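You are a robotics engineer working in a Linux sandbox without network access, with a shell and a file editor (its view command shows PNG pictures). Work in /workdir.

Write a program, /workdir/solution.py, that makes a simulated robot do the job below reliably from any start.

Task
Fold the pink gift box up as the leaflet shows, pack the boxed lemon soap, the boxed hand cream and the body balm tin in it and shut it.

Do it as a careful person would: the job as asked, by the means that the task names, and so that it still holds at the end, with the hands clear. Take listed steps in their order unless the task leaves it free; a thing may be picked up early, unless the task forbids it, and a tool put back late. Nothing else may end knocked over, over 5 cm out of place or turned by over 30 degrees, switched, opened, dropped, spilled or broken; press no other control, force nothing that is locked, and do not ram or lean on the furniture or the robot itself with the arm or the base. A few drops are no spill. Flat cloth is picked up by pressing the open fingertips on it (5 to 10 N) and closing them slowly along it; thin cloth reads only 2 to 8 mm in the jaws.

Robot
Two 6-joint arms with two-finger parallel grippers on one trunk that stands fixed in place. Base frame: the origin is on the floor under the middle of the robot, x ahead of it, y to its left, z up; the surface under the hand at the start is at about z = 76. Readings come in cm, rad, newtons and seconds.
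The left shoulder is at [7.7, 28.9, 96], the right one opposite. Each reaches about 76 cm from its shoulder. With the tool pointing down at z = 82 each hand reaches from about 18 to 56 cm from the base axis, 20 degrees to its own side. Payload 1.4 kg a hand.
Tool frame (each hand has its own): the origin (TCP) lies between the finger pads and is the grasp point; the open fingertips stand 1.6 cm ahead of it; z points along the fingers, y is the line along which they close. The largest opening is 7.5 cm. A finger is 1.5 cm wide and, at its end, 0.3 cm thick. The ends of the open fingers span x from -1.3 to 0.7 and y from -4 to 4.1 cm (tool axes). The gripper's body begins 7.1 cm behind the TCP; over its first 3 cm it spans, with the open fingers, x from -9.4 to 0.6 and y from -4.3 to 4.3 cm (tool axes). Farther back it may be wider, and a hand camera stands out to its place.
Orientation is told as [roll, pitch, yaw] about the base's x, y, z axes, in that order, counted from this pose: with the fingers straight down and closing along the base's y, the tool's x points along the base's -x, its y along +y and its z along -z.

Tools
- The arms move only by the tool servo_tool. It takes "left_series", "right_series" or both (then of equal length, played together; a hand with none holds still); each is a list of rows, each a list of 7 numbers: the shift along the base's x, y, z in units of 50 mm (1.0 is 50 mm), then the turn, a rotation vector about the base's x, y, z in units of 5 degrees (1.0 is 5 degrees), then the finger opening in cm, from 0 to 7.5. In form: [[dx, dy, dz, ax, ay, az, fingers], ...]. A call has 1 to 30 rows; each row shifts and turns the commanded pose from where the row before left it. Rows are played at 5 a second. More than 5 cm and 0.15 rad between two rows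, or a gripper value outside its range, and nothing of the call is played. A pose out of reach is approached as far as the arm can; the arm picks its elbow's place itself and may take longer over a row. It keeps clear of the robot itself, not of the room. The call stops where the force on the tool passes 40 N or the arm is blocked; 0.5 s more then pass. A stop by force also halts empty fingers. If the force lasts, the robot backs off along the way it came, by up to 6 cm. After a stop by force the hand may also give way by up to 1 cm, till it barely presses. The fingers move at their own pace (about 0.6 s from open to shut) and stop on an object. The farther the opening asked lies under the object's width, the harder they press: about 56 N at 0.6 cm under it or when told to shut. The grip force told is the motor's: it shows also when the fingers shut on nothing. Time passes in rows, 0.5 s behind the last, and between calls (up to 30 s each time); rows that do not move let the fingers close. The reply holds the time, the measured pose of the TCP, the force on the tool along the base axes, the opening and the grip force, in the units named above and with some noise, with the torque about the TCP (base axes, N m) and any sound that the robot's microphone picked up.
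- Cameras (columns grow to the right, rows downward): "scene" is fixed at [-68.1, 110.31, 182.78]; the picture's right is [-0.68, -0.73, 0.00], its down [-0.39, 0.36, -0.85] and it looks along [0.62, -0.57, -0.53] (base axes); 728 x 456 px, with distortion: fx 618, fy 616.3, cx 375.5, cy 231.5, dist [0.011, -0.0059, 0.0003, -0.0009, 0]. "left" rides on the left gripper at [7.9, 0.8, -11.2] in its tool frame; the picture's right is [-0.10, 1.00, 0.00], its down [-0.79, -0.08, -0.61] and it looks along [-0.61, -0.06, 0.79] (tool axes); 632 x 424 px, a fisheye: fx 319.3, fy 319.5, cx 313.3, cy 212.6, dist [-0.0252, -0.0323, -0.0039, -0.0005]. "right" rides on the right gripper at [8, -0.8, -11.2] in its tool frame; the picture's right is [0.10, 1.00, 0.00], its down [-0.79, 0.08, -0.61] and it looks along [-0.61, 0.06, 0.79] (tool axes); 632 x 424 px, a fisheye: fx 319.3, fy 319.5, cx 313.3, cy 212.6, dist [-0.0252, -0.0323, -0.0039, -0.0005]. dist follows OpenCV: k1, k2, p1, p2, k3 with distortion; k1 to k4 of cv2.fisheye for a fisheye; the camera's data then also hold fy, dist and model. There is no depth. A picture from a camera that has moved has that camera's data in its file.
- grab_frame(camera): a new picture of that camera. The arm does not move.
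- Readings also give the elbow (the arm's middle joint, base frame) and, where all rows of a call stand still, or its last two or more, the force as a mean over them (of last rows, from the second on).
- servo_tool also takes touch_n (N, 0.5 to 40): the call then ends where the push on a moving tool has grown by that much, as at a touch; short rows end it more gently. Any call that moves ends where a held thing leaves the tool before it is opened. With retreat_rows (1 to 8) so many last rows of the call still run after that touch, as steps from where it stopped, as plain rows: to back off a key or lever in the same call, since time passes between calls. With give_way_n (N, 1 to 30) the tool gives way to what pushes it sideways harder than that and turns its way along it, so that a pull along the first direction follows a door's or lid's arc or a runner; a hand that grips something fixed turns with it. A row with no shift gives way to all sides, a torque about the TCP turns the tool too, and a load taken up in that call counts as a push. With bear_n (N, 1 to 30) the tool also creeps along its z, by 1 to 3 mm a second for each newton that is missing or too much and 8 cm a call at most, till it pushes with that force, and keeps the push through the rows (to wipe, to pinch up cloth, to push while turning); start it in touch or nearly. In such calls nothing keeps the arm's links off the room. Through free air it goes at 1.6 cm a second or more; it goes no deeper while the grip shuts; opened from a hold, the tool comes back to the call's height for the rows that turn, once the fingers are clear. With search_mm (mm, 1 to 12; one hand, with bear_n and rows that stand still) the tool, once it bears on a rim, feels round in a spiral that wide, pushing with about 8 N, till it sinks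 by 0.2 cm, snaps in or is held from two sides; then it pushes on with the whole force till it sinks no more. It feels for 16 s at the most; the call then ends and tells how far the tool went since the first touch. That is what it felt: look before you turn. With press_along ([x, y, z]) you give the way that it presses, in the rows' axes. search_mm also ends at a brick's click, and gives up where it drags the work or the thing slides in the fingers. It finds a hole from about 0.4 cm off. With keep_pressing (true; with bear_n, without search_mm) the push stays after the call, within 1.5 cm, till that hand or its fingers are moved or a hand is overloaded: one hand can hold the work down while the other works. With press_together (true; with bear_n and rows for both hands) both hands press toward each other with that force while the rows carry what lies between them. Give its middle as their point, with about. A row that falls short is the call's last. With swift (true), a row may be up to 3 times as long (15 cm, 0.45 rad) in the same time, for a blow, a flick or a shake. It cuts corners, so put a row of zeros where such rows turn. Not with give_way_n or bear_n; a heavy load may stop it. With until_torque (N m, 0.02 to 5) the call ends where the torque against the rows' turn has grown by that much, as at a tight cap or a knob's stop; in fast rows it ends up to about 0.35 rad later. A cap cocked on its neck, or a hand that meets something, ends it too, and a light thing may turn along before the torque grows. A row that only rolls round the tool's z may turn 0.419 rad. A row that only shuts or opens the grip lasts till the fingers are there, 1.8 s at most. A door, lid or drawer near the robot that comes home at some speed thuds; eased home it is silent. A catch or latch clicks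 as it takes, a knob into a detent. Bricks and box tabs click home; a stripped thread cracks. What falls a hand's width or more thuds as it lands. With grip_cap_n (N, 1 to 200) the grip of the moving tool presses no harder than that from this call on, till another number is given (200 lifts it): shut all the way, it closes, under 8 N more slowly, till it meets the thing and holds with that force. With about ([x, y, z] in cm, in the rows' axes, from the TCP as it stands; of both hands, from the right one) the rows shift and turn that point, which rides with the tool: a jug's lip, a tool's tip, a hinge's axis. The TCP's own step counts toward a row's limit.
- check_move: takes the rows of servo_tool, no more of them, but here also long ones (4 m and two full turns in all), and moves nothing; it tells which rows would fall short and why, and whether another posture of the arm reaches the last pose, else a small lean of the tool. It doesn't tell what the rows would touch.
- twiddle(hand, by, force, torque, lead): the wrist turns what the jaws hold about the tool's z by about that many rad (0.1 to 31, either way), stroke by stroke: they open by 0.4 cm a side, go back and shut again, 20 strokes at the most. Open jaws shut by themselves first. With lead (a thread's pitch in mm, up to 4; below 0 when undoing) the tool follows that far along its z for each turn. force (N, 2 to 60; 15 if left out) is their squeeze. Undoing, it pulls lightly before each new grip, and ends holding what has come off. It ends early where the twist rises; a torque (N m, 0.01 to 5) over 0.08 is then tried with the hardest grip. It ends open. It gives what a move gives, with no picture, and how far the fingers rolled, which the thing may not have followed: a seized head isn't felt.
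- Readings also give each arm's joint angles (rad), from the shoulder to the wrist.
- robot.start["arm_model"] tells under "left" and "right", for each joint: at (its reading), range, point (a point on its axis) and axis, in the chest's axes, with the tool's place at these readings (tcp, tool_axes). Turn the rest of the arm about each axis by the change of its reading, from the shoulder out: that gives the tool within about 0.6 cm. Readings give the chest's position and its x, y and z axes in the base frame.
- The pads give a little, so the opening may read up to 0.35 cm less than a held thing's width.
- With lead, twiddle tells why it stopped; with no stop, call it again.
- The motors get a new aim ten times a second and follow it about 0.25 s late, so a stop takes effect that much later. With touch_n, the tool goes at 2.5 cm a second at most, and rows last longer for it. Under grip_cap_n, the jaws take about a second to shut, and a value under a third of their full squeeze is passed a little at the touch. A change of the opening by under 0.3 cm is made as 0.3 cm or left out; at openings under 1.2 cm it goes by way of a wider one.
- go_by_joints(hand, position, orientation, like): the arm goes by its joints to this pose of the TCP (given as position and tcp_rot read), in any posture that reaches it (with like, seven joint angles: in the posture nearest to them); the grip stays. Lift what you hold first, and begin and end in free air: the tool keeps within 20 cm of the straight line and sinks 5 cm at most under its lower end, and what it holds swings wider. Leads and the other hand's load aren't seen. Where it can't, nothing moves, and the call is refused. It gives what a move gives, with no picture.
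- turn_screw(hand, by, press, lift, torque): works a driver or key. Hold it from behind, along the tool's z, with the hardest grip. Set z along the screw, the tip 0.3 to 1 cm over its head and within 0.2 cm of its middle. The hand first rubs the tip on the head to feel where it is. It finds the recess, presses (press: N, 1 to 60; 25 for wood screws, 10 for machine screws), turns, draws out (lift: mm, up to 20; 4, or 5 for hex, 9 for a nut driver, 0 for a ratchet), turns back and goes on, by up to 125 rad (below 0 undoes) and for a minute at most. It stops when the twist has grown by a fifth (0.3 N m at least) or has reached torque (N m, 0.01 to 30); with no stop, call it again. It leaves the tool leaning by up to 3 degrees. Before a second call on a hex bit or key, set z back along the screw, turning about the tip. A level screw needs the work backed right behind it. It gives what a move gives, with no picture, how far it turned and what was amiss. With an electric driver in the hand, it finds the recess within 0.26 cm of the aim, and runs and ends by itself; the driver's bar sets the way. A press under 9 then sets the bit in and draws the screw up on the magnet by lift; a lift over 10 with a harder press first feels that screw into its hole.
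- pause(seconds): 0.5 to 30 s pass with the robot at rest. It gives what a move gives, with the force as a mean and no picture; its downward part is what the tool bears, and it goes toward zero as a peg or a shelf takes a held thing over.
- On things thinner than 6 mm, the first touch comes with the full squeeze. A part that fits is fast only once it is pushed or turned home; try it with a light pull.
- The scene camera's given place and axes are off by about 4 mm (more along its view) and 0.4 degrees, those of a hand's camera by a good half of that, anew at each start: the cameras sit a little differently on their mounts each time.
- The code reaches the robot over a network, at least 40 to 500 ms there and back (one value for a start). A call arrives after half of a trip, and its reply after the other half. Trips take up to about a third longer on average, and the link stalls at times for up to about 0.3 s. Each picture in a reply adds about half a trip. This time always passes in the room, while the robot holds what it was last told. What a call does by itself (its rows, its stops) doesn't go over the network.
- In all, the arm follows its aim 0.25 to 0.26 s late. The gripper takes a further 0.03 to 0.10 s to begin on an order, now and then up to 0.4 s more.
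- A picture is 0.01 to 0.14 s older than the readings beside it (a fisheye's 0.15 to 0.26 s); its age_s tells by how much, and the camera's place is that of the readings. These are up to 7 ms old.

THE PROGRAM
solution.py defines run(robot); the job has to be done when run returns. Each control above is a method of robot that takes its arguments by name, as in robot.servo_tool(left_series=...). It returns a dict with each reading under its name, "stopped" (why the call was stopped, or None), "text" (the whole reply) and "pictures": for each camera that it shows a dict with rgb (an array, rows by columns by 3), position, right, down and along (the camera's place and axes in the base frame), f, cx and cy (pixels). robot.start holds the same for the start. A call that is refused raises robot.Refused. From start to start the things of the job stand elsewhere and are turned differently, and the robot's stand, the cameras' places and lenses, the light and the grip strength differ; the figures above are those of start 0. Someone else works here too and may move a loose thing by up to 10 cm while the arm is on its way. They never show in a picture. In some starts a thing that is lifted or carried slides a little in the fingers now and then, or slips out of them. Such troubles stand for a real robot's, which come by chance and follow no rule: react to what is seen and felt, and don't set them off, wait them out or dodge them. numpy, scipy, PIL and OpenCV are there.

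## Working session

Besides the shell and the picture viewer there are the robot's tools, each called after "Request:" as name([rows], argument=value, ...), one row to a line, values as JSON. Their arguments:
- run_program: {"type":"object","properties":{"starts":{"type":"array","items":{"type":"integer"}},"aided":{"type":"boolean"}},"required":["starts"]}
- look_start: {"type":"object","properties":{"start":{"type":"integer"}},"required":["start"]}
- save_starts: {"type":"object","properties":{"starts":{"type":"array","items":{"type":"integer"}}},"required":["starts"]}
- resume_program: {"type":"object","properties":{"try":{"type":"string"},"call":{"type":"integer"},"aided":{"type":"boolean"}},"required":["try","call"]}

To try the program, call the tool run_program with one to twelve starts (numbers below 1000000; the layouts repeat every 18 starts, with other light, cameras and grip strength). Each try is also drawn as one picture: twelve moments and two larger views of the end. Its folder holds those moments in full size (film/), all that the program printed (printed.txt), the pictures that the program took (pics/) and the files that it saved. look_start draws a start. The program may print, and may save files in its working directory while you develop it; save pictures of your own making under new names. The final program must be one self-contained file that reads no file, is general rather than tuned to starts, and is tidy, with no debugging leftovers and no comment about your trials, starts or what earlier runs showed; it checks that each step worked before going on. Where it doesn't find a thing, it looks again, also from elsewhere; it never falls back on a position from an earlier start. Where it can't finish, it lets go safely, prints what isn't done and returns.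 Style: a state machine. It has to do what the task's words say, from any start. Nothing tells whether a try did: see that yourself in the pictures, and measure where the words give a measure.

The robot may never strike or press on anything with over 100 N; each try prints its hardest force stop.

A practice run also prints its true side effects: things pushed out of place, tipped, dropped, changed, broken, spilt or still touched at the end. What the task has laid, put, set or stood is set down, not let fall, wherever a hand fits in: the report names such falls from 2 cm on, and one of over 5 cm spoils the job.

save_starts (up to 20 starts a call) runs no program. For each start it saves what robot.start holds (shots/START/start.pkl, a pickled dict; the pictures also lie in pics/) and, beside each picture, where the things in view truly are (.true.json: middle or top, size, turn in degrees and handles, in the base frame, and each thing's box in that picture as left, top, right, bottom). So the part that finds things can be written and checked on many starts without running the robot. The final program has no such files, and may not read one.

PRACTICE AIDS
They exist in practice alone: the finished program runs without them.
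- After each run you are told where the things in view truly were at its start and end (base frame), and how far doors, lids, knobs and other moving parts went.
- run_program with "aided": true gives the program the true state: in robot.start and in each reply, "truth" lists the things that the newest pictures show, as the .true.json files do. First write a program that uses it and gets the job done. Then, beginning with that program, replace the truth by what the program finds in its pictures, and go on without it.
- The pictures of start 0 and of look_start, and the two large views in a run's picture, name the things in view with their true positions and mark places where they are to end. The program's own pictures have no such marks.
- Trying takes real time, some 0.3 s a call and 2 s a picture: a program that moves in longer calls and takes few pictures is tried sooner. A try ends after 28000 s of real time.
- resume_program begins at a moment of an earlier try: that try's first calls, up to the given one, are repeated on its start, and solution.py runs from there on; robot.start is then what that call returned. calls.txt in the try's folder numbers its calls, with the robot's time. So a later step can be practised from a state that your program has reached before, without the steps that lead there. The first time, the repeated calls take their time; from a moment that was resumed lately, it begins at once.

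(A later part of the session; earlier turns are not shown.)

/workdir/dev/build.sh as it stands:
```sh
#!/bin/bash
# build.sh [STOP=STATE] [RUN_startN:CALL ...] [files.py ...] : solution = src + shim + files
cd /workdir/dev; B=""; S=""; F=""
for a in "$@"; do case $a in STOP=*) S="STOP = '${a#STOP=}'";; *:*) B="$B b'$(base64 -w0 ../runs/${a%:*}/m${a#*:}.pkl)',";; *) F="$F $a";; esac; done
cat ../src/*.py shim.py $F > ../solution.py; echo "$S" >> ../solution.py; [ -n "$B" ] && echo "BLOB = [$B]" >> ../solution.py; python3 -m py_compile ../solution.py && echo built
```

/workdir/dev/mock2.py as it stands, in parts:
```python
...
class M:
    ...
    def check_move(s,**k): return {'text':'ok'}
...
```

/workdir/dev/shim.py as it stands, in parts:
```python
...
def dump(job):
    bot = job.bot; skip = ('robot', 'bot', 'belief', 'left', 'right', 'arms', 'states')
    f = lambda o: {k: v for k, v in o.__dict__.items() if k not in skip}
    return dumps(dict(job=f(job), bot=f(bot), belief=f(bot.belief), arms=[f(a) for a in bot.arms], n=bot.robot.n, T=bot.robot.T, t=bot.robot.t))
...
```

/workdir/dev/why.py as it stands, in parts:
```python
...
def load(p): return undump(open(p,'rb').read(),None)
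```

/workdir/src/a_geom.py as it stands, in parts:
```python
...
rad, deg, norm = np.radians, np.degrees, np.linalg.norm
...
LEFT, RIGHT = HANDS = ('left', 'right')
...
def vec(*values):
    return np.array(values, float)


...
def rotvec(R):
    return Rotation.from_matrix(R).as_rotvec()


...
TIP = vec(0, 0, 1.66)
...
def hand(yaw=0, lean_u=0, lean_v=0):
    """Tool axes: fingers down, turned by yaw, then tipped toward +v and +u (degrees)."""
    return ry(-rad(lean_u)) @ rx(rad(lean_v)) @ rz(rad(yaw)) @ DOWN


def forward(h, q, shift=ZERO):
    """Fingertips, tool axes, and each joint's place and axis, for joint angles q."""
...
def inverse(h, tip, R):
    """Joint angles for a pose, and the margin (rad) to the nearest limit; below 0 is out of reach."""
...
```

Request:
run_program(starts=[5,3,0,12], aided=true)

```text
start 5: the program ran to its end; ended at 250 s after 114 calls; force stops 0; side effects: none; picture: runs/058_start5/film.png
truly, at the start (base frame, cm): pink gift box middle [35.7, -5.3, 76.1], turned -178.0 degrees; boxed lemon soap middle [58.9, 0.0, 78.3], turned -98.0 degrees; pink gift box inside top [35.7, -5.4, 76.3], turned -178.0 degrees; boxed hand cream middle [56.5, -13.8, 78.3], turned -98.0 degrees; body balm tin middle [54.4, -26.2, 78.2], turned -100.0 degrees; pink gift box right front ear middle [23.5, 5.5, 76.1], turned to -0.0 degrees (shut 90.0, open 0.0); pink gift box back wall middle [36.2, -16.5, 76.1], turned to -0.0 degrees (shut 90.0, open 0.0); pink gift box lid middle [36.6, -27.2, 76.1], turned to 0.0 degrees (shut 90.0, open 0.0); pink gift box front wall middle [35.2, 6.0, 76.1], turned to -0.0 degrees (shut 90.0, open 0.0); pink gift box wall top middle [35.1, 8.8, 76.1], turned to -0.0 degrees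 (shut 90.0, open 0.0); pink gift box right side middle [24.0, -5.8, 76.1], turned to 0.0 degrees (shut 90.0, open 0.0); pink gift box right lid wing middle [26.0, -28.0, 76.1], turned to 0.0 degrees (shut 90.0, open 0.0); pink gift box right back ear middle [24.5, -16.9, 76.1], turned to 0.0 degrees (shut 90.0, open 0.0); pink gift box inner wall middle [35.0, 11.7, 76.1], turned to -0.0 degrees (shut 90.0, open 0.0); pink gift box left lid wing middle [47.3, -27.0, 76.1], turned to 0.0 degrees (shut 90.0, open 0.0); pink gift box left back ear middle [47.9, -15.9, 76.1], turned to 0.0 degrees (shut 90.0, open 0.0)
truly, at the end (base frame, cm): pink gift box middle [35.7, -5.3, 76.1], turned -178.0 degrees; boxed lemon soap middle [58.9, 0.0, 78.3], turned -98.0 degrees; pink gift box inside top [35.7, -5.4, 76.3], turned -178.0 degrees; boxed hand cream middle [56.5, -13.8, 78.3], turned -98.0 degrees; body balm tin middle [54.4, -26.2, 78.2], turned -100.0 degrees; pink gift box lid flap middle [37.1, -37.4, 76.1], turned to 0.0 degrees (shut 90.0, open 0.0); pink gift box lid middle [36.6, -27.2, 76.2], turned to -0.0 degrees (shut 90.0, open 0.0); pink gift box right lid wing middle [26.0, -28.0, 76.2], turned to 0.0 degrees (shut 90.0, open 0.0); pink gift box inner wall middle [35.0, 11.7, 76.2], turned to -0.0 degrees (shut 90.0, open 0.0); pink gift box right front ear middle [23.5, 5.5, 76.2], turned to 0.0 degrees (shut 90.0, open 0.0); pink gift box wall top middle [35.1, 8.8, 76.2], turned to -0.0 degrees (shut 90.0, open 0.0); pink gift box front wall middle [35.2, 6.0, 76.2], turned to 0.0 degrees (shut 90.0, open 0.0); pink gift box left lid wing middle [47.3, -27.0, 76.2], turned to -0.0 degrees (shut 90.0, open 0.0); pink gift box back wall middle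 [36.2, -16.5, 76.2], turned to 0.0 degrees (shut 90.0, open 0.0); pink gift box right back ear middle [24.5, -16.9, 76.2], turned to 0.0 degrees (shut 90.0, open 0.0); gift box leaflet middle [45.7, 42.0, 89.3], turned -96.0 degrees
truly, parts that move: pink gift box right front ear turns from 90 (shut) to 0 (open) degrees: -0 at the start, -0 to -0 on the way, 0 at the end; pink gift box back wall turns from 90 (shut) to 0 (open) degrees: -0 at the start, -0 to -0 on the way, 0 at the end; pink gift box lid turns from 90 (shut) to 0 (open) degrees: 0 at the start, 0 to 0 on the way, -0 at the end; pink gift box front wall turns from 90 (shut) to 0 (open) degrees: -0 at the start, -0 to -0 on the way, 0 at the end; pink gift box wall top turns from 90 (shut) to 0 (open) degrees: -0 at the start, -0 to -0 on the way, -0 at the end; pink gift box right side turns from 90 (shut) to 0 (open) degrees: 0 at the start, 0 to 0 on the way, 0 at the end; pink gift box right lid wing turns from 90 (shut) to 0 (open) degrees: 0 at the start, 0 to 0 on the way, 0 at the end; pink gift box right back ear turns from 90 (shut) to 0 (open) degrees: 0 at the start, 0 to 0 on the way, 0 at the end

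start 3: the program ran to its end; ended at 450 s after 213 calls; force stops 0; side effects: none; picture: runs/058_start3/film.png
truly, at the start (base frame, cm): pink gift box middle [26.9, 4.2, 76.1], turned -155.0 degrees; boxed lemon soap middle [50.9, 14.9, 78.3], turned -80.0 degrees; pink gift box inside top [27.0, 4.0, 76.3], turned -155.0 degrees; boxed hand cream middle [52.8, 1.1, 78.3], turned -80.0 degrees; body balm tin middle [54.4, -11.3, 78.2], turned -82.0 degrees; pink gift box left front ear middle [32.9, 19.3, 76.1], turned to -0.0 degrees (shut 90.0, open 0.0); pink gift box lid middle [36.1, -15.7, 76.1], turned to 0.0 degrees (shut 90.0, open 0.0); pink gift box back wall middle [31.6, -6.0, 76.1], turned to -0.0 degrees (shut 90.0, open 0.0); pink gift box front wall middle [22.2, 14.4, 76.1], turned to -0.0 degrees (shut 90.0, open 0.0); pink gift box wall top middle [21.0, 17.0, 76.1], turned to -0.0 degrees (shut 90.0, open 0.0); pink gift box right lid wing middle [26.6, -20.5, 76.1], turned to 0.0 degrees (shut 90.0, open 0.0); pink gift box right back ear middle [21.0, -10.9, 76.1], turned to 0.0 degrees (shut 90.0, open 0.0); pink gift box left side middle [37.6, 9.1, 76.1], turned to 0.0 degrees (shut 90.0, open 0.0); pink gift box inner wall middle [19.8, 19.6, 76.1], turned to -0.0 degrees (shut 90.0, open 0.0); pink gift box left lid wing middle [46.0, -11.6, 76.1], turned to 0.0 degrees (shut 90.0, open 0.0); pink gift box left back ear middle [42.2, -1.1, 76.1], turned to 0.0 degrees (shut 90.0, open 0.0)
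truly, at the end (base frame, cm): pink gift box middle [36.2, -5.7, 76.2], turned -178.0 degrees; boxed lemon soap middle [50.9, 14.9, 78.3], turned -80.0 degrees; pink gift box inside top [36.2, -5.8, 76.3], turned -178.0 degrees; boxed hand cream middle [52.8, 1.1, 78.3], turned -80.0 degrees; body balm tin middle [54.4, -11.3, 78.2], turned -82.0 degrees; pink gift box lid flap middle [37.6, -37.8, 76.2], turned to 0.0 degrees (shut 90.0, open 0.0); pink gift box right lid wing middle [26.5, -28.3, 76.2], turned to 0.4 degrees (shut 90.0, open 0.0); pink gift box lid middle [37.1, -27.6, 76.2], turned to 0.0 degrees (shut 90.0, open 0.0); pink gift box inner wall middle [35.5, 11.3, 76.2], turned to -0.0 degrees (shut 90.0, open 0.0); pink gift box right front ear middle [24.0, 5.1, 76.5], turned to 0.1 degrees (shut 90.0, open 0.0); pink gift box wall top middle [35.6, 8.5, 76.2], turned to -0.0 degrees (shut 90.0, open 0.0); pink gift box front wall middle [35.7, 5.6, 76.2], turned to 0.1 degrees (shut 90.0, open 0.0); pink gift box left lid wing middle [47.8, -27.4, 76.2], turned to 0.3 degrees (shut 90.0, open 0.0); pink gift box back wall middle [36.7, -16.9, 76.2], turned to 0.0 degrees (shut 90.0, open 0.0); pink gift box right back ear middle [25.0, -17.3, 76.5], turned to 0.6 degrees (shut 90.0, open 0.0); pink gift box left back ear middle [47.2, -15.8, 78.9], turned to -37.9 degrees (shut 90.0, open 0.0)
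truly, parts that move: pink gift box left front ear turns from 90 (shut) to 0 (open) degrees: -0 at the start, -71.1 to -0 on the way, -40.4 at the end; pink gift box lid turns from 90 (shut) to 0 (open) degrees: 0 at the start, -0.2 to 0.4 on the way, 0 at the end; pink gift box back wall turns from 90 (shut) to 0 (open) degrees: -0 at the start, -0 to 0.5 on the way, 0 at the end; pink gift box front wall turns from 90 (shut) to 0 (open) degrees: -0 at the start, -0 to 0.4 on the way, 0.1 at the end; pink gift box wall top turns from 90 (shut) to 0 (open) degrees: -0 at the start, -0 to -0 on the way, -0 at the end; pink gift box right lid wing turns from 90 (shut) to 0 (open) degrees: 0 at the start, 0 to 0.4 on the way, 0.4 at the end; pink gift box right back ear turns from 90 (shut) to 0 (open) degrees: 0 at the start, 0 to 0.7 on the way, 0.6 at the end; pink gift box left side turns from 90 (shut) to 0 (open) degrees: 0 at the start, 0 to 158.7 on the way, 97.8 at the end

start 0: the program ran to its end; ended at 1356 s after 615 calls; force stops 0; side effects: none; picture: runs/058_start0/film.png
truly, at the start (base frame, cm): pink gift box middle [43.7, -10.3, 76.1], turned 151.0 degrees; boxed lemon soap middle [68.1, -18.4, 78.3], turned 91.0 degrees; pink gift box inside top [43.7, -10.4, 76.3], turned 151.0 degrees; boxed hand cream middle [68.4, -4.4, 78.3], turned 91.0 degrees; body balm tin middle [68.7, 8.0, 78.2], turned 89.0 degrees; pink gift box lid middle [33.0, -29.4, 76.1], turned to -0.0 degrees (shut 90.0, open 0.0); pink gift box back wall middle [38.2, -20.0, 76.1], turned to -0.0 degrees (shut 90.0, open 0.0); pink gift box right front ear middle [39.1, 5.3, 76.1], turned to -0.0 degrees (shut 90.0, open 0.0); pink gift box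 right lid wing middle [23.5, -24.4, 76.1], turned to 0.0 degrees (shut 90.0, open 0.0); pink gift box left lid wing middle [42.1, -34.9, 76.1], turned to 0.0 degrees (shut 90.0, open 0.0); pink gift box right back ear middle [28.1, -14.2, 76.1], turned to 0.0 degrees (shut 90.0, open 0.0); pink gift box left back ear middle [48.4, -25.7, 76.1], turned to 0.0 degrees (shut 90.0, open 0.0); pink gift box lid flap middle [27.9, -38.3, 76.1], turned to 0.0 degrees (shut 90.0, open 0.0); pink gift box right side middle [33.5, -4.5, 76.1], turned to 0.0 degrees (shut 90.0, open 0.0); pink gift box front wall middle [49.3, -0.5, 76.1], turned to -0.0 degrees (shut 90.0, open 0.0); pink gift box wall top middle [50.7, 2.0, 76.1], turned to -0.0 degrees (shut 90.0, open 0.0)
truly, at the end (base frame, cm): pink gift box middle [27.9, 10.5, 76.2], turned -175.0 degrees; boxed lemon soap middle [68.1, -18.4, 78.3], turned 91.0 degrees; pink gift box inside top [27.9, 10.4, 76.3], turned -175.0 degrees; boxed hand cream middle [68.4, -4.4, 78.3], turned 91.0 degrees; body balm tin middle [68.7, 8.0, 78.2], turned 89.0 degrees; pink gift box inner wall middle [27.1, 21.0, 82.5], turned to 73.5 degrees (shut 90.0, open 0.0); pink gift box wall top middle [26.9, 22.6, 80.4], turned to 9.8 degrees (shut 90.0, open 0.0); pink gift box right front ear middle [20.8, 18.4, 79.0], turned to 87.5 degrees (shut 90.0, open 0.0); pink gift box front wall middle [27.1, 20.8, 78.1], turned to 50.2 degrees (shut 90.0, open 0.0); pink gift box left front ear middle [33.4, 19.4, 78.7], turned to 87.6 degrees (shut 90.0, open 0.0); pink gift box right side middle [18.6, 9.8, 78.7], turned to 84.9 degrees (shut 90.0, open 0.0); pink gift box left side middle [37.0, 11.2, 78.7], turned to 90.5 degrees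 (shut 90.0, open 0.0); pink gift box right back ear middle [22.1, 1.5, 78.9], turned to 86.3 degrees (shut 90.0, open 0.0); pink gift box lid flap middle [30.5, -21.5, 76.2], turned to 0.4 degrees (shut 90.0, open 0.0); pink gift box left back ear middle [34.9, 2.5, 78.7], turned to 85.2 degrees (shut 90.0, open 0.0); pink gift box back wall middle [28.8, -0.7, 76.2], turned to -0.0 degrees (shut 90.0, open 0.0)
truly, parts that move: pink gift box lid turns from 90 (shut) to 0 (open) degrees: -0 at the start, -0.3 to 2.2 on the way, 0 at the end; pink gift box back wall turns from 90 (shut) to 0 (open) degrees: -0 at the start, -1.1 to 1.8 on the way, -0 at the end; pink gift box right front ear turns from 90 (shut) to 0 (open) degrees: -0 at the start, -22.8 to 150.5 on the way, 87.5 at the end; pink gift box right lid wing turns from 90 (shut) to 0 (open) degrees: 0 at the start, 0 to 0 on the way, -0 at the end; pink gift box left lid wing turns from 90 (shut) to 0 (open) degrees: 0 at the start, 0 to 0.5 on the way, 0.5 at the end; pink gift box right back ear turns from 90 (shut) to 0 (open) degrees: 0 at the start, -22.8 to 149.9 on the way, 86.3 at the end; pink gift box left back ear turns from 90 (shut) to 0 (open) degrees: 0 at the start, -71.6 to 147.6 on the way, 85.2 at the end; pink gift box lid flap turns from 90 (shut) to 0 (open) degrees: 0 at the start, 0 to 0.4 on the way, 0.4 at the end

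start 12: the program ran to its end; ended at 366 s after 186 calls; force stops 0; side effects: none; picture: runs/058_start12/film.png
truly, at the start (base frame, cm): pink gift box middle [33.8, -4.4, 76.1], turned 158.0 degrees; boxed lemon soap middle [54.6, -5.2, 78.3], turned -90.0 degrees; pink gift box inside top [33.7, -4.5, 76.3], turned 158.0 degrees; boxed hand cream middle [54.1, -19.2, 78.3], turned -90.0 degrees; body balm tin middle [53.6, -31.7, 78.2], turned -92.0 degrees; pink gift box left lid wing middle [35.2, -29.0, 76.1], turned to 0.0 degrees (shut 90.0, open 0.0); pink gift box left back ear middle [40.4, -19.2, 76.1], turned to 0.0 degrees (shut 90.0, open 0.0); pink gift box lid middle [25.5, -24.6, 76.1], turned to 0.0 degrees (shut 90.0, open 0.0); pink gift box back wall middle [29.5, -14.8, 76.1], turned to -0.0 degrees (shut 90.0, open 0.0); pink gift box right front ear middle [27.3, 10.5, 76.1], turned to -0.0 degrees (shut 90.0, open 0.0); pink gift box right side middle [23.0, 0.1, 76.1], turned to 0.0 degrees (shut 90.0, open 0.0); pink gift box lid flap middle [21.6, -34.1, 76.1], turned to 0.0 degrees (shut 90.0, open 0.0); pink gift box front wall middle [38.1, 6.0, 76.1], turned to -0.0 degrees (shut 90.0, open 0.0); pink gift box wall top middle [39.2, 8.7, 76.1], turned to -0.0 degrees (shut 90.0, open 0.0); pink gift box left side middle [44.6, -8.8, 76.1], turned to 0.0 degrees (shut 90.0, open 0.0); pink gift box inner wall middle [40.3, 11.3, 76.1], turned to -0.0 degrees (shut 90.0, open 0.0)
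truly, at the end (base frame, cm): pink gift box middle [36.0, -6.6, 76.1], turned 176.0 degrees; boxed lemon soap middle [54.8, -5.2, 78.3], turned -91.0 degrees; pink gift box inside top [36.0, -6.8, 76.3], turned 176.0 degrees; boxed hand cream middle [54.2, -19.2, 78.3], turned -91.0 degrees; body balm tin middle [53.6, -31.7, 78.2], turned -93.0 degrees; pink gift box lid flap middle [34.0, -38.7, 76.1], turned to 0.0 degrees (shut 90.0, open 0.0); pink gift box lid middle [34.6, -28.5, 76.1], turned to -0.0 degrees (shut 90.0, open 0.0); pink gift box right lid wing middle [23.9, -28.1, 76.2], turned to 0.0 degrees (shut 90.0, open 0.0); pink gift box right front ear middle [25.0, 5.4, 76.2], turned to 0.1 degrees (shut 90.0, open 0.0); pink gift box left lid wing middle [45.3, -29.5, 76.2], turned to 0.0 degrees (shut 90.0, open 0.0); pink gift box inner wall middle [37.1, 10.3, 76.2], turned to 0.0 degrees (shut 90.0, open 0.0); pink gift box wall top middle [36.9, 7.5, 76.2], turned to -0.0 degrees (shut 90.0, open 0.0); pink gift box back wall middle [35.3, -17.8, 76.1], turned to 0.0 degrees (shut 90.0, open 0.0); pink gift box front wall middle [36.7, 4.6, 76.2], turned to 0.0 degrees (shut 90.0, open 0.0); gift box leaflet middle [39.2, 43.9, 89.3], turned -100.0 degrees; pink gift box right back ear middle [23.6, -17.0, 76.2], turned to 0.2 degrees (shut 90.0, open 0.0)
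truly, parts that move: pink gift box left lid wing turns from 90 (shut) to 0 (open) degrees: 0 at the start, 0 to 0 on the way, 0 at the end; pink gift box left back ear turns from 90 (shut) to 0 (open) degrees: 0 at the start, -69.8 to 0.1 on the way, -35.8 at the end; pink gift box lid turns from 90 (shut) to 0 (open) degrees: 0 at the start, -0.1 to 0.1 on the way, -0 at the end; pink gift box back wall turns from 90 (shut) to 0 (open) degrees: -0 at the start, -0.1 to 0.2 on the way, 0 at the end; pink gift box right front ear turns from 90 (shut) to 0 (open) degrees: -0 at the start, -0 to 0.2 on the way, 0.1 at the end; pink gift box right side turns from 90 (shut) to 0 (open) degrees: 0 at the start, 0 to 0.1 on the way, 0.1 at the end; pink gift box lid flap turns from 90 (shut) to 0 (open) degrees: 0 at the start, 0 to 0 on the way, 0 at the end; pink gift box front wall turns from 90 (shut) to 0 (open) degrees: -0 at the start, -0 to 0.4 on the way, 0 at the end
```

```bash
cd /workdir/runs; cat > ../dev/lg <<'E'
#!/bin/bash
# lg RUN START [from to] : log without sound looks
f=$(ls -d /workdir/runs/$(printf %03d $1)_start$2)/log.txt
awk -v a=${3:-0} -v b=${4:-99999} '{ if (match($0,/@[0-9]+/)) n=substr($0,RSTART+1,RLENGTH-1)+0; if (n>=a && n<=b) print }' $f | cut -c1-${W:-130}
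E
chmod +x ../dev/lg; for s in 5 12; do echo "-- $s"; ../dev/lg 58 $s 16 | head -48; done
```

```text
-- 5
  look@16 r 139/151 s1 e[-0.   0.   0.3] 
  good hand cream [ 56.5 -14.1  76.9  81.8] [56.5, -13.8, 78.3] -98.0 0
  good body balm tin [ 54.3 -26.5  77.   -9.1] [54.4, -26.2, 78.2] -100.0 0
  good lemon soap [58.9 -0.3 76.8 82.9] [58.9, 0.0, 78.3] -98.0 0
## SIDES @16 t50  [35.7 -5.3  2. ]
> loosen_side -1 @16 t50
  look@19 l 84/102 s7 e[-0.1 -0.   0.2] 
  TEXT 25 left hand out of reach, approached as far as the arm can: row 1 (row 1: the arm would meet the robot's body; short by 1.
Setback: the left arm fell short.
## RECOVER @25 t68  [35.7 -5.3  2. ]
  TEXT 28 left hand out of reach, approached as far as the arm can: row 1 (row 1: the arm would meet the robot's body; short by 0.
While letting go: the left arm fell short.
  look@32 r 167/171 s0 e[-0.2  0.1  0.3] 
  look@35 l 141/146 s3 e[-0.2 -0.   0.1] 
## SIDES @35 t90  [35.7 -5.3  2. ]
> loosen_side -1 @35 t90
  look@37 l 91/104 s2 e[-0.2 -0.1  0.1] 
  TEXT 39 left hand out of reach, approached as far as the arm can: row 2 (row 2: the arm would meet the robot's body; short by 0.
Setback: the left arm fell short.
## RECOVER @39 t97  [35.7 -5.3  2. ]
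  look@45 r 168/171 s0 e[-0.2  0.   0.2] 
  look@48 l 142/148 s1 e[-0.1 -0.1  0. ] 
## SIDES @48 t119  [35.7 -5.3  2. ]
> loosen_side -1 @48 t119
  look@50 l 88/106 s1 e[-0.2 -0.1  0. ] 
  TEXT 55 left hand out of reach, approached as far as the arm can: row 3 (row 3: the arm would meet the robot's body; short by 1.
Setback: the left arm fell short.
## RECOVER @55 t129  [35.7 -5.3  2. ]
  TEXT 58 left hand out of reach, approached as far as the arm can: row 1 (row 1: the arm would meet the robot's body; short by 1.
While letting go: the left arm fell short.
  TEXT 59 left hand out of reach, approached as far as the arm can: row 1 (row 1: the arm would meet the robot's body; short by 1.
While letting go: the left arm fell short.
  look@63 r 167/171 s0 e[-0.2 -0.   0.2] 
  look@66 l 141/144 s1 e[-0.1 -0.1  0. ] 
## SIDES @66 t152  [35.7 -5.3  2. ]
> loosen_side -1 @66 t152
  look@68 l 86/105 s1 e[-0.1 -0.1  0. ] 
  TEXT 70 left hand out of reach, approached as far as the arm can: row 2 (row 2: the arm would meet the robot's body; short by 0.
Setback: the left arm fell short.
## RECOVER @70 t158  [35.7 -5.3  2. ]
  TEXT 73 left hand out of reach, approached as far as the arm can: row 2 (row 2: the arm would meet the robot's body; short by 1.
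While letting go: the left arm fell short.
  look@77 r 167/171 s0 e[-0.2 -0.1  0.1] 
  look@80 l 142/149 s0 e[-0.1 -0.1  0. ] 
## SIDES @80 t181  [35.7 -5.3  2. ]
> loosen_side -1 @80 t181
  look@82 l 91/107 s1 e[-0.2 -0.1 -0. ] 
  TEXT 84 left hand out of reach, approached as far as the arm can: row 2 (row 2: the arm would meet the robot's body; short by 0.
-- 12
  look@16 r 87/93 s1 e[ 0.   0.1 -0.7] 
  good hand cream [ 54.  -19.4  77.   90.5] [54.1, -19.2, 78.3] -90.0 0
  good body balm tin [ 53.3 -31.8  77.   13.1] [53.6, -31.7, 78.2] -92.0 0
  good lemon soap [54.5 -5.5 77.  90.6] [54.6, -5.2, 78.3] -90.0 0
## SIDES @16 t46  [ 33.8  -4.4 -22. ]
> loosen_side 1 @16 t46
  look@18 r 87/97 s2 e[ 0.   0.2 -0.5] 
  look@29 r 78/84 s2 e[-0.2  0.2  0. ] Fs11/7
  = Fs7 [ 34.4  -4.7 -22. ]
> loosen_side 1 @29 t74
  look@31 r 86/95 s1 e[-0.1  0.1  0. ] 
  look@42 r 78/82 s1 e[-0.1  0.1 -0.4] 
  = Fs11 [ 34.1  -4.6 -21. ]
> lift_side 1 @42 t102
  look@45 l 164/169 s2 e[-0.1  0.1 -0.2] 
  look@48 r 100/101 s0 e[-0.1  0.1 -0.2] 
  look@57 r 102/106 s6 e[ 0.1  0.2 -0.4] 
  = Fs50 [ 33.7  -4.7 -23. ]
> crease_side 1 @57 t129
  look@59 r 77/82 s1 e[ 0.1  0.2 -0.4] 
  look@69 r 56/84 s0 e[ 0.1  0.2 -0.3] Ffe0/-36 Fbe-0/-36
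  = Fs82 Ffe-36 Fbe-36 [ 33.7  -4.7 -23. ]
> carry_box 1 [37.5 -8.  -5. ] @69 t152
  look@73 r 84/104 s4 e[ 0.2 -0.1 -0.1] Ffe0/-36 Fbe-0/-36
  look@83 r 130/151 s9 e[-0.5 -0.2 -0.6] Fs84/89 Ffe0/-36 Fbe-0/-36
  = Fs89 Ffe-36 Fbe-36 [37.1 -7.6 -4. ]
> loosen_side -1 @83 t174
  look@86 l 63/97 s1 e[-0.4 -0.3 -0.8] Fs84/89 Ffe0/-36
  TEXT 90 left hand out of reach, approached as far as the arm can: row 4 (row 4: the arm would meet the robot's body; short by 0.
Setback: the left arm fell short.
## RECOVER @90 t190 Fs89 Ffe-36 Fbe-36? [37.1 -7.6 -4. ]
  TEXT 93 left hand out of reach, approached as far as the arm can: row 3 (row 3: the arm would meet the robot's body; short by 0.
While letting go: the left arm fell short.
  look@98 r 135/160 s1 e[ 0.   0.2 -0.1] Ffe0/-36 Fbe-0/-36
  look@101 l 123/141 s11 e[-0.1  0.2 -0.3] Ffe0/-36
## SIDES @101 t213 Fs89 Ffe-36 Fbe-36? [36.6 -7.2 -4. ]
> loosen_side -1 @101 t213
  look@103 l 67/83 s1 e[-0.2  0.2 -0.2] 
  TEXT 105 left hand out of reach, approached as far as the arm can: row 4 (row 4: the arm would meet the robot's body; short by 1
Setback: the left arm fell short.
## RECOVER @105 t218 Fs89 Ffe-36 Fbe-36? [36.6 -7.2 -4. ]
  TEXT 108 left hand out of reach, approached as far as the arm can: row 1 (row 1: the arm would meet the robot's body; short by 1
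While letting go: the left arm fell short.
  TEXT 109 left hand out of reach, approached as far as the arm can: row 1 (row 1: the arm would meet the robot's body; short by 0
While letting go: the left arm fell short.
  TEXT 110 left hand out of reach, approached as far as the arm can: row 1 (row 1: the arm would meet the robot's body; short by 1
Setback: the left arm fell short.
  TEXT 113 left hand out of reach, approached as far as the arm can: row 1 (row 1: the arm would meet the robot's body; short by 1
```

```bash
cd /workdir/runs; ls -d 039* 038* 040* 041* 042*; grep -n -i -E "over|crease|side" 039_start5/printed.txt | head -30 | cut -c1-170; grep -n -A22 "def overfold" ../dev/lib*.py ../dev/e2*.py | cut -c1-220 | head -50; ../dev/lg 58 0 16 260 | grep -v "^  look.*e\[[^F]*$" | head -70
```

```text
038_start5
039_start5
040_start5
041_start5
042_start5
../dev/lib3.py:29:def overfold(B,h,su,a0,P=22):
../dev/lib3.py-30-    sd=SIDE[h]; R=hand(-90*sd,15,-20*sd) if su<0 else hand(-20*sd,0,-15*sd); H=np.array([9.15*su,4*sd,.13]); T=lambda a,r=4:tipat(H,su*X,UP,r,a,R)
../dev/lib3.py-31-    p=T(a0-8,4.2)*[1,1,0]+su*X; B.over(h,p+8*UP,R,g=0); B.do(h,[p+2.5*UP],R)
../dev/lib3.py-32-    B.follow(h,[T(k) for k in np.linspace(a0,135,4)],R,n=0); B.do(h,[(T(146),[-5*su,2*-sd,-P])],R,tag='press',v=.5)
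../dev/lib3.py-33-    B.do(h,[T(k) for k in np.linspace(135,75,5)],R,tag='free'); B.up(h,12)
../dev/lib3.py-34-def move_box(B,h,su,v,goal):
../dev/lib3.py-35-    R,p=carry(B,h,su,v,None); B.box=np.array(goal,float); B.follow(h,[p],R,v=1.5,tag='moved'); grip(B,h,4); B.up(h,10); B.sync()
../dev/lib3.py-36-def park(B,h): B.up(h,9.5); B.fly(h,[27,10 if h=='left' else -34,92],hand(0))
../dev/lib3.py-37-def holdb(B,h,v,P=20,u=0): B.hold(h,u,v,hand(-90*SIDE[h],0,-35*SIDE[h]),P,z0=10); B.sync()
../dev/lib3.py-38-def tr(B,name):
../dev/lib3.py-39-    t=[t['now'] for t in B.r['truth'] if t['name']=='pink gift box '+name]; return t[0] if t else 148
../dev/lib3.py:40:def overfold2(B,h,su,a0,target=151,P=21):
../dev/lib3.py-41-    sd=SIDE[h]; R=hand(-90*sd,15,-20*sd) if su<0 else hand(-20*sd,0,-10*sd); H=np.array([9.15*su,3*sd,.13]); T=lambda a,r=4.4:tipat(H,su*X,UP,r,a,R)
../dev/lib3.py-42-    p=T(a0-10,4.2)*[1,1,0]+su*X; Ru=R if su<0 else hand(-20*sd,14,-10*sd); B.over(h,p+8*UP,Ru,g=0); B.do(h,[p+3.6*UP],R)
../dev/lib3.py-43-    B.follow(h,[T(k) for k in np.linspace(a0,132,4)],R,n=0); F=np.array([9 if su<0 else -6,2*-sd,-P]); B.do(h,[(T(143),F)],R,tag='press',v=.5); o=[]
../dev/lib3.py-44-    for i in range(25):
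../dev/lib3.py-45-        d=B.loc(h)-T(0,0)*[1,1,0]-.13*UP; a=deg(np.arctan2(d[2],d[0]*su)); t=tr(B,'right side' if su<0 else 'left side'); o.append(f'{a:.0f}/{t:.0f}/{np.hypot(d[0],d[2]):.1f}')
../dev/lib3.py-46-        if t>=target: break
../dev/lib3.py-47-        B.do(h,[(T(min(t+3,target+2)),F)],R)
../dev/lib3.py-48-    print(*o); B.do(h,[T(k) for k in np.linspace(138,75,5)],R,tag='free'); B.do(h,[T(75)+6*UP],Ru)
../dev/lib3.py:49:def overfold3(B,h,su,a0,P=15):
../dev/lib3.py-50-    sd=SIDE[h]; R=hand(-90*sd,15,-20*sd) if su<0 else hand(-20*sd,0,-10*sd); H=np.array([9.15*su,3*sd,.13]); T=lambda a,r=4.4:tipat(H,su*X,UP,r,a,R)
../dev/lib3.py-51-    p=T(a0-10,4.2)*[1,1,0]+su*X; Ru=R if su<0 else hand(-20*sd,14,-10*sd); B.over(h,p+8*UP,Ru,g=0); B.do(h,[p+3*UP],R)
../dev/lib3.py-52-    B.follow(h,[T(k) for k in np.linspace(a0,132,4)],R,n=0); F=np.array([6 if su<0 else -5,2*-sd,-P]); B.do(h,[(T(143),F)],R,tag='press',v=.5); wait(B,6); B.tell(h,'dwell')
../dev/lib3.py-53-    B.do(h,[T(k) for k in np.linspace(138,75,5)],R,tag='free'); B.do(h,[T(75)+6*UP],Ru)
  good hand cream [ 68.8  -4.5  76.9 -90.3] [68.4, -4.4, 78.3] 91.0 0
  good body balm tin [69.   8.2 76.9 -5.2] [68.7, 8.0, 78.2] 89.0 0
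  good lemon soap [ 68.3 -18.5  76.7  92.8] [68.1, -18.4, 78.3] 91.0 0
## SIDES @16 t49  [ 43.7 -10.3 -29. ]
> drag_blank [-8.6  8.3  0. ] @16 t49
  =  [ 39.   -5.6 -29. ]
> loosen_side -1 @24 t64
  = Ns7 [ 38.5  -5.4 -29. ]
> loosen_side -1 @38 t101
  = Ns10 [ 38.6  -5.6 -29. ]
> lift_side -1 @52 t132
  = Ns46 [ 39.6  -5.7 -33. ]
> crease_side -1 @68 t166
  = Ns84 Nfe-9 Nbe-9 [ 39.6  -5.7 -33. ]
> carry_box -1 [32.5 -7.   0. ] @80 t189
  = Ns85 Nfe-9 Nbe-9 [32.9 -7.2  0. ]
> loosen_side 1 @94 t214
  = Fs7 Ns84 Nfe-9? Nbe-9 [33.8 -7.1  0. ]
> loosen_side 1 @110 t253
  = Fs12 Ns84 Nfe-9? Nbe-9 [33.3 -7.2  0. ]
> lift_side 1 @123 t283
  = Fs58 Ns84 Nfe-9 Nbe-9 [32.9 -7.5 -2. ]
> crease_side 1 @142 t318
  look@154 r 52/76 s2 e[-0.1  0.2 -0.5] Ffe-0/-39 Fbe0/-39 Nfe-0/-9 Nbe-0/-9
  = Fs93 Ffe-39 Fbe-39 Ns84 Nfe-9 Nbe-9 [32.9 -7.5 -2. ]
## EARS @154 t342 Fs93 Ffe-39 Fbe-39 Ns84 Nfe-9 Nbe-9 [32.9 -7.5 -2. ]
> carry_box -1 [ 33.5 -10.4   0. ] @154 t342
  look@158 l 77/100 s12 e[ 0.2 -0.5 -0.3] Ffe0/-39 Nfe-0/-9 Nbe-0/-9
  look@168 l 76/99 s1 e[ 0.1  0.3 -0. ] Ffe0/-39 Nfe-0/-9 Nbe0/-9
  = Fs92 Ffe-39 Fbe-39? Ns85 Nfe-9 Nbe-9 [33.6 -9.9  0. ]
> turn_ear -1 1 151 @168 t368
  look@171 r 76/146 s1 BAD e[ 0.1  0.3 -0. ] Ffe0/-39 Fbe0/-39 Nbe0/-9
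  look@174 l 87/117 s2 e[0.  0.1 0.1] Fbe0/-39 Nfe-0/-9 Nbe0/-9
  look@183 l 154/192 s1 e[-0.   0.2 -0.4] Fbe0/-39 Nbe-0/-9
  = Fs92? Ffe-39? Fbe-39 Ns85 Nfe88 Nbe-9 [33.5 -9.8  1. ]
> turn_ear 1 1 151 @183 t408
  look@185 l 137/171 s1 e[ 0.   0.3 -0.3] Ffe-0/-38 Fbe0/-39 Nbe-0/-9
  look@197 l 67/98 s17 e[-0.2  0.2 -0.3] Fbe0/-39 Nbe-0/-9
  = Fs90 Ffe87 Fbe-39 Ns85? Nfe88 Nbe-9 [33.5 -9.8  1. ]
> turn_ear -1 -1 151 @197 t440
  = Fs90 Ffe87 Fbe-39? Ns85 Nfe87 Nbe87 [33.6 -9.9  1. ]
> turn_ear 1 -1 151 @213 t484
  look@215 r 90/153 s12 e[-0.2  0.2  0.1] Fbe0/-38
  = Fs91 Ffe87 Fbe86 Ns85 Nfe87 Nbe87 [33.6 -9.9  1. ]
## FRONT_WALL @226 t516 Fs91 Ffe87 Fbe86 Ns85 Nfe87 Nbe87 [33.6 -9.9  1. ]
> carry_box -1 [ 30. -11.  -5.] @226 t516
  = Fs91 Ffe87 Fbe86 Ns85 Nfe87 Nbe87 [ 30.4 -10.9  -5. ]
> loosen_front @239 t544
  = wt6 iw-1 Fs92 Ffe88 Fbe86? Ns85 Nfe87 Nbe87 [ 30.4 -10.7  -5. ]
> loosen_front @253 t582
```

```bash
cd /workdir/runs; ../dev/lg 58 0 253 430 | grep -v "^  look.*\] $" | cut -c1-120 | head -70; ../dev/lg 58 3 16 110 | grep -v look
```

```text
  look@253 l 90/101 s1 e[-0.2  0.1 -0.1] wt0/6 iw6/-1
  = wt6 iw-1 Fs92 Ffe88 Fbe86? Ns85 Nfe87 Nbe87 [ 30.4 -10.7  -5. ]
> loosen_front @253 t582
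  look@255 l 154/197 s1 e[-0.1  0.1  0.1] wt0/6 iw5/-1
  look@265 l 81/102 s2 e[-0.3  0.  -0.1] wt-1/5 iw5/-1
  = wt5 iw-1 Fs92 Ffe87 Fbe86? Ns85 Nfe87 Nbe87 [ 30.4 -10.9  -5. ]
> loosen_front @265 t617
  look@267 l 156/198 s2 e[-0.2  0.1  0. ] wt-1/5 iw5/-1
  look@277 l 83/105 s1 e[-0.4  0.  -0.2] wt0/6 iw10/5
  = fw-1 wt6 iw5 Fs92 Ffe87 Fbe86? Ns85 Nfe87 Nbe87 [ 30.5 -10.9  -5. ]
> prefold_front @277 t651
  look@280 r 105/123 s1 e[-0.4 -0.  -0. ] wt0/6 iw10/5
  look@283 l 168/221 s3 e[-0.2  0.1  0. ] wt0/6 iw10/5
  look@297 l 158/197 s4 e[-0.2 -0.   0. ] wt22/10 iw34/45
  = fw26 wt10 iw45 Fs91 Ffe87 Fbe85 Ns85 Nfe87 Nbe86 [ 30.4 -10.9  -5. ]
> roll_front @297 t700
  look@299 l 260/273 s1 e[-0.2  0.   0.1] wt21/10 iw36/45
  TEXT 316 stopped in row 2 (left hand): the held thing left the tool; the commanded pose is now the measured one
Setback: stopped in row 2 (left hand): the held thing left the tool; the commanded pose is now the measured one.
## RECOVER @316 t730 fw90 wt22 iw120 Fs90 Ffe90 Fbe85 Ns85 Nfe90 Nbe86 [ 30.2 -10.5  -5. ]
  look@324 r 11/158 s14 BAD e[  2.4 -24.3  -6.9] fw24/87 wt21/16 iw36/114
  TEXT 326 heard: thud
  TEXT 326 stopped in row 3 (left hand): the held thing left the tool; the commanded pose is now the measured one
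Setback: stopped in row 3 (left hand): the held thing left the tool; the commanded pose is now the measured one.
  look@330 r 35/185 s16 BAD e[  2.3 -21.4  -9.9] fw24/50 wt21/10 iw36/74
  look@333 l 47/231 s11 BAD e[  2.3 -21.4  -9.9] iw36/74
  look@336 r 132/164 s23 e[-0.1 -0.1 -0.7] fw27/50 wt22/10 iw37/74
  look@339 l 275/294 s15 e[-0.1  0.  -0.7] fw47/50 wt35/10 iw52/74
## FRONT_WALL @339 t784 fw50 wt10 iw74 Fs90 Ffe88 Fbe85 Ns85 Nfe88 Nbe86 [27.9 10.5  5. ]
> carry_box -1 [ 31. -15.   5.] @339 t784
  look@341 l 120/155 s2 e[-0.1 -0.  -0.7] fw47/50 wt35/10 iw52/74
  TEXT 342 left hand out of reach, approached as far as the arm can: row 1 (row 1: the arm would meet the robot's body; 
Setback: the left arm fell short.
## RECOVER @342 t792 fw50 wt10 iw74 Fs90 Ffe88 Fbe85 Ns85 Nfe88 Nbe86 [27.9 10.5  5. ]
  look@348 l 258/288 s1 e[-0.2  0.1 -0.9] fw47/50 wt34/10 iw53/74 Ffe95/88
  look@351 l 168/205 s1 e[-0.2  0.1 -0.9] wt29/10 iw56/74 Ffe95/88
## FRONT_WALL @351 t810 fw50 wt10 iw74 Fs90 Ffe88 Fbe85 Ns85 Nfe88 Nbe86 [27.9 10.5  5. ]
> carry_box -1 [ 31. -15.   5.] @351 t810
  look@353 l 119/154 s3 e[-0.2  0.1 -0.8] wt29/10 iw56/74 Ffe95/88
  TEXT 354 left hand out of reach, approached as far as the arm can: row 1 (row 1: the arm would meet the robot's body; 
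Setback: the left arm fell short.
## RECOVER @354 t816 fw50 wt10 iw74 Fs90 Ffe88 Fbe85 Ns85 Nfe88 Nbe86 [27.9 10.5  5. ]
  look@360 l 260/288 s0 e[-0.2 -0.  -0.8] wt29/10 iw56/74 Ffe96/88
  look@363 l 140/166 s1 e[-0.2  0.1 -0.8] wt28/10 iw57/74 Ffe96/88
## FRONT_WALL @363 t835 fw50 wt10 iw74 Fs90 Ffe88 Fbe85 Ns85 Nfe88 Nbe86 [27.9 10.5  5. ]
> carry_box -1 [ 31. -15.   5.] @363 t835
  look@365 l 122/154 s2 e[-0.2  0.1 -0.8] wt28/10 iw57/74 Ffe96/88
  TEXT 366 left hand out of reach, approached as far as the arm can: row 1 (row 1: the arm would meet the robot's body; 
Setback: the left arm fell short.
## RECOVER @366 t841 fw50 wt10 iw74 Fs90 Ffe88 Fbe85 Ns85 Nfe88 Nbe86 [27.9 10.5  5. ]
  look@372 l 261/291 s0 e[-0.2  0.  -0.7] wt28/10 iw57/74 Ffe96/88
  look@375 l 138/163 s1 e[-0.2  0.1 -0.8] wt28/10 iw57/74 Ffe96/88
## FRONT_WALL @375 t859 fw50 wt10 iw74 Fs90 Ffe88 Fbe85 Ns85 Nfe88 Nbe86 [27.9 10.5  5. ]
> carry_box -1 [ 31. -15.   5.] @375 t859
  TEXT 376 stopped in row 9 (left hand): the arm was blocked (arm near the robot's body); the commanded pose is now the 
Setback: stopped in row 9 (left hand): the arm was blocked (arm near the robot's body); the commanded pose is now the me
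## RECOVER @376 t864 fw50 wt10 iw74 Fs90 Ffe88 Fbe85 Ns85 Nfe88 Nbe86 [27.9 10.5  5. ]
  look@382 l 261/285 s0 e[-0.2  0.1 -0.8] wt28/10 iw57/74 Ffe96/88
  look@385 l 150/177 s0 e[-0.2  0.1 -0.8] wt27/10 iw58/74 Ffe96/88
## FRONT_WALL @385 t880 fw50 wt10 iw74 Fs90 Ffe88 Fbe85 Ns85 Nfe88 Nbe86 [27.9 10.5  5. ]
> carry_box -1 [ 31. -15.   5.] @385 t880
  look@387 l 118/153 s3 e[-0.2  0.  -0.8] wt28/10 iw58/74 Ffe96/88
  TEXT 388 left hand out of reach, approached as far as the arm can: row 1 (row 1: the arm would meet the robot's body; 
Setback: the left arm fell short.
## RECOVER @388 t886 fw50 wt10 iw74 Fs90 Ffe88 Fbe85 Ns85 Nfe88 Nbe86 [27.9 10.5  5. ]
  look@394 l 263/287 s0 e[-0.2  0.1 -0.8] wt28/10 iw57/74 Ffe96/88
  look@397 l 149/185 s1 e[-0.2  0.1 -0.8] wt27/10 iw58/74 Ffe96/88
## FRONT_WALL @397 t905 fw50 wt10 iw74 Fs90 Ffe88 Fbe85 Ns85 Nfe88 Nbe86 [27.9 10.5  5. ]
> carry_box -1 [ 31. -15.   5.] @397 t905
  look@399 l 120/156 s2 e[-0.2  0.1 -0.8] wt26/10 iw58/74 Ffe96/88
  good hand cream [52.8  0.9 77.  99.3] [52.8, 1.1, 78.3] -80.0 0
  good body balm tin [ 54.4 -11.5  76.9 -16.6] [54.4, -11.3, 78.2] -82.0 0
  good lemon soap [50.8 14.8 76.8 99.6] [50.9, 14.9, 78.3] -80.0 0
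## SIDES @16 t48  [26.9  4.2 25. ]
> drag_blank [  3.7 -11.4   0. ] @16 t48
  =  [28.7 -1.  24. ]
> drag_blank [ 4.1 -8.4  0. ] @24 t64
  =  [30.9 -5.  22. ]
> loosen_side 1 @32 t76
  = Fs5 [31.6 -4.6 22. ]
> loosen_side 1 @47 t109
  = Fs6 [30.6 -4.9 23. ]
> lift_side 1 @60 t141
  = Fs59 [30.2 -5.5 20. ]
> crease_side 1 @81 t180
  = Fs93 Ffe-38 Fbe-38 [30.2 -5.5 20. ]
> carry_box 1 [37.5 -8.   0. ] @93 t205
  = Fs89 Ffe-31 Fbe-38 [37.6 -7.4  0. ]
> loosen_side -1 @107 t232
```

```bash
cd /workdir/dev; cat > e35.py <<'E'
def main(job):
    import re
    bot=job.bot; rng=np.random.default_rng(1); out=[]
    tip0,R0,*_=forward(LEFT,bot.left.order)
    while len(out)<120:
        R=hand(rng.choice([-90,-90,-90,0,90,45,-45])+rng.uniform(-25,25),rng.uniform(-25,20),rng.uniform(-50,10)); z=rng.uniform(73,83); y=rng.uniform(-8,14); g=rng.choice([0,4.5,7.5])
        xs=np.arange(32,17.9,-.5)
        if min(inverse(LEFT,vec(x,y,z),R)[1] for x in xs[::4])<.03: continue
        rows=[[*((vec(32,y,z)-R@TIP-(tip0-R0@TIP))/5),*(deg(rotvec(R@R0.T))/5),g]]+[[-.1,0,0,0,0,0,g]]*(len(xs)-1)
        t=bot.robot.check_move(left_series=[list(map(float,r)) for r in rows])['text']; out.append((R,y,z,g,t))
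    pickle.dump(out,open('plate.pkl','wb'))
E
./build.sh e35.py
```

```text
built
```

Request:
run_program(starts=[7], aided=true)

```text
start 7: the program ran to its end; ended at 27 s after 120 calls; force stops 0; side effects: none; picture: runs/059_start7/film.png
truly, at the start (base frame, cm): pink gift box middle [31.6, 9.5, 76.1], turned -171.0 degrees; boxed lemon soap middle [56.9, 21.0, 78.3], turned -89.0 degrees; pink gift box inside top [31.7, 9.3, 76.3], turned -171.0 degrees; boxed hand cream middle [56.7, 7.0, 78.3], turned -89.0 degrees; body balm tin middle [56.5, -5.5, 78.2], turned -91.0 degrees; pink gift box right back ear middle [21.9, -3.4, 76.1], turned to 0.0 degrees (shut 90.0, open 0.0); pink gift box right lid wing middle [24.8, -14.2, 76.1], turned to 0.0 degrees (shut 90.0, open 0.0); pink gift box inner wall middle [28.9, 26.2, 76.1], turned to -0.0 degrees (shut 90.0, open 0.0); pink gift box wall top middle [29.3, 23.4, 76.1], turned to -0.0 degrees (shut 90.0, open 0.0); pink gift box left front ear middle [41.3, 22.5, 76.1], turned to -0.0 degrees (shut 90.0, open 0.0); pink gift box back wall middle [33.5, -1.6, 76.1], turned to -0.0 degrees (shut 90.0, open 0.0); pink gift box front wall middle [29.8, 20.6, 76.1], turned to -0.0 degrees (shut 90.0, open 0.0); pink gift box lid middle [35.2, -12.1, 76.1], turned to 0.0 degrees (shut 90.0, open 0.0); pink gift box right side middle [20.1, 7.6, 76.1], turned to 0.0 degrees (shut 90.0, open 0.0); pink gift box lid flap middle [36.9, -22.2, 76.1], turned to 0.0 degrees (shut 90.0, open 0.0); pink gift box left side middle [43.2, 11.4, 76.1], turned to 0.0 degrees (shut 90.0, open 0.0)
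truly, at the end (base frame, cm): pink gift box middle [31.6, 9.5, 76.1], turned -171.0 degrees; boxed lemon soap middle [56.9, 21.0, 78.3], turned -89.0 degrees; pink gift box inside top [31.7, 9.3, 76.3], turned -171.0 degrees; boxed hand cream middle [56.7, 7.0, 78.3], turned -89.0 degrees; body balm tin middle [56.5, -5.5, 78.2], turned -91.0 degrees; pink gift box right back ear middle [21.9, -3.4, 76.1], turned to 0.0 degrees (shut 90.0, open 0.0); pink gift box right lid wing middle [24.8, -14.2, 76.1], turned to 0.0 degrees (shut 90.0, open 0.0); pink gift box inner wall middle [28.9, 26.2, 76.1], turned to -0.0 degrees (shut 90.0, open 0.0); pink gift box wall top middle [29.3, 23.4, 76.1], turned to -0.0 degrees (shut 90.0, open 0.0); pink gift box left front ear middle [41.3, 22.5, 76.1], turned to -0.0 degrees (shut 90.0, open 0.0); pink gift box back wall middle [33.5, -1.6, 76.1], turned to -0.0 degrees (shut 90.0, open 0.0); pink gift box front wall middle [29.8, 20.6, 76.1], turned to -0.0 degrees (shut 90.0, open 0.0); pink gift box lid middle [35.2, -12.1, 76.1], turned to 0.0 degrees (shut 90.0, open 0.0); pink gift box right side middle [20.1, 7.6, 76.1], turned to 0.0 degrees (shut 90.0, open 0.0); pink gift box lid flap middle [36.9, -22.2, 76.1], turned to 0.0 degrees (shut 90.0, open 0.0); pink gift box left side middle [43.2, 11.4, 76.1], turned to 0.0 degrees (shut 90.0, open 0.0)
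truly, parts that move: pink gift box right back ear turns from 90 (shut) to 0 (open) degrees: 0 at the start, 0 to 0 on the way, 0 at the end; pink gift box right lid wing turns from 90 (shut) to 0 (open) degrees: 0 at the start, 0 to 0 on the way, 0 at the end; pink gift box inner wall turns from 90 (shut) to 0 (open) degrees: -0 at the start, -0 to -0 on the way, -0 at the end; pink gift box wall top turns from 90 (shut) to 0 (open) degrees: -0 at the start, -0 to -0 on the way, -0 at the end; pink gift box left front ear turns from 90 (shut) to 0 (open) degrees: -0 at the start, -0 to -0 on the way, -0 at the end; pink gift box back wall turns from 90 (shut) to 0 (open) degrees: -0 at the start, -0 to -0 on the way, -0 at the end; pink gift box front wall turns from 90 (shut) to 0 (open) degrees: -0 at the start, -0 to -0 on the way, -0 at the end; pink gift box lid turns from 90 (shut) to 0 (open) degrees: 0 at the start, 0 to 0 on the way, 0 at the end
```

```bash
cd /workdir/dev; python3 - <<'E'
import pickle
o=pickle.load(open('/workdir/runs/059_start7/plate.pkl','rb'))
for x in o[:4]: print(x[4][:330]); print()
E
```

```text
left hand would fall short: row 6, 7, 8, 9, 10, 11, 12, 13, 14, 15, 16, 17, 18, 19, 20, 21, 22, 23, 24, 25, 26, 27, 28, 29 (row 6: the arm would meet the other arm; short by 0.4 cm and 0.0 rad; no clear posture reaches the last pose from here; it does with the tool turned by [-0.227, -0.105, 0.07] rad about the base axes)

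left hand would fall short: row 21, 22, 23, 24, 25, 26, 27, 28, 29 (row 21: the arm would meet the robot's body; short by 0.7 cm and 0.0 rad; no clear posture reaches the last pose from here)

left hand would fall short: row 25, 26, 27, 28, 29 (row 25: the arm would meet the robot's body; short by 0.8 cm and 0.0 rad; no clear posture reaches the last pose from here)

left hand would fall short: row 20, 21, 22, 23, 24, 25, 26, 27, 28, 29 (row 20: the arm would meet the robot's body; short by 0.6 cm and 0.0 rad; no clear posture reaches the last pose from here)
```

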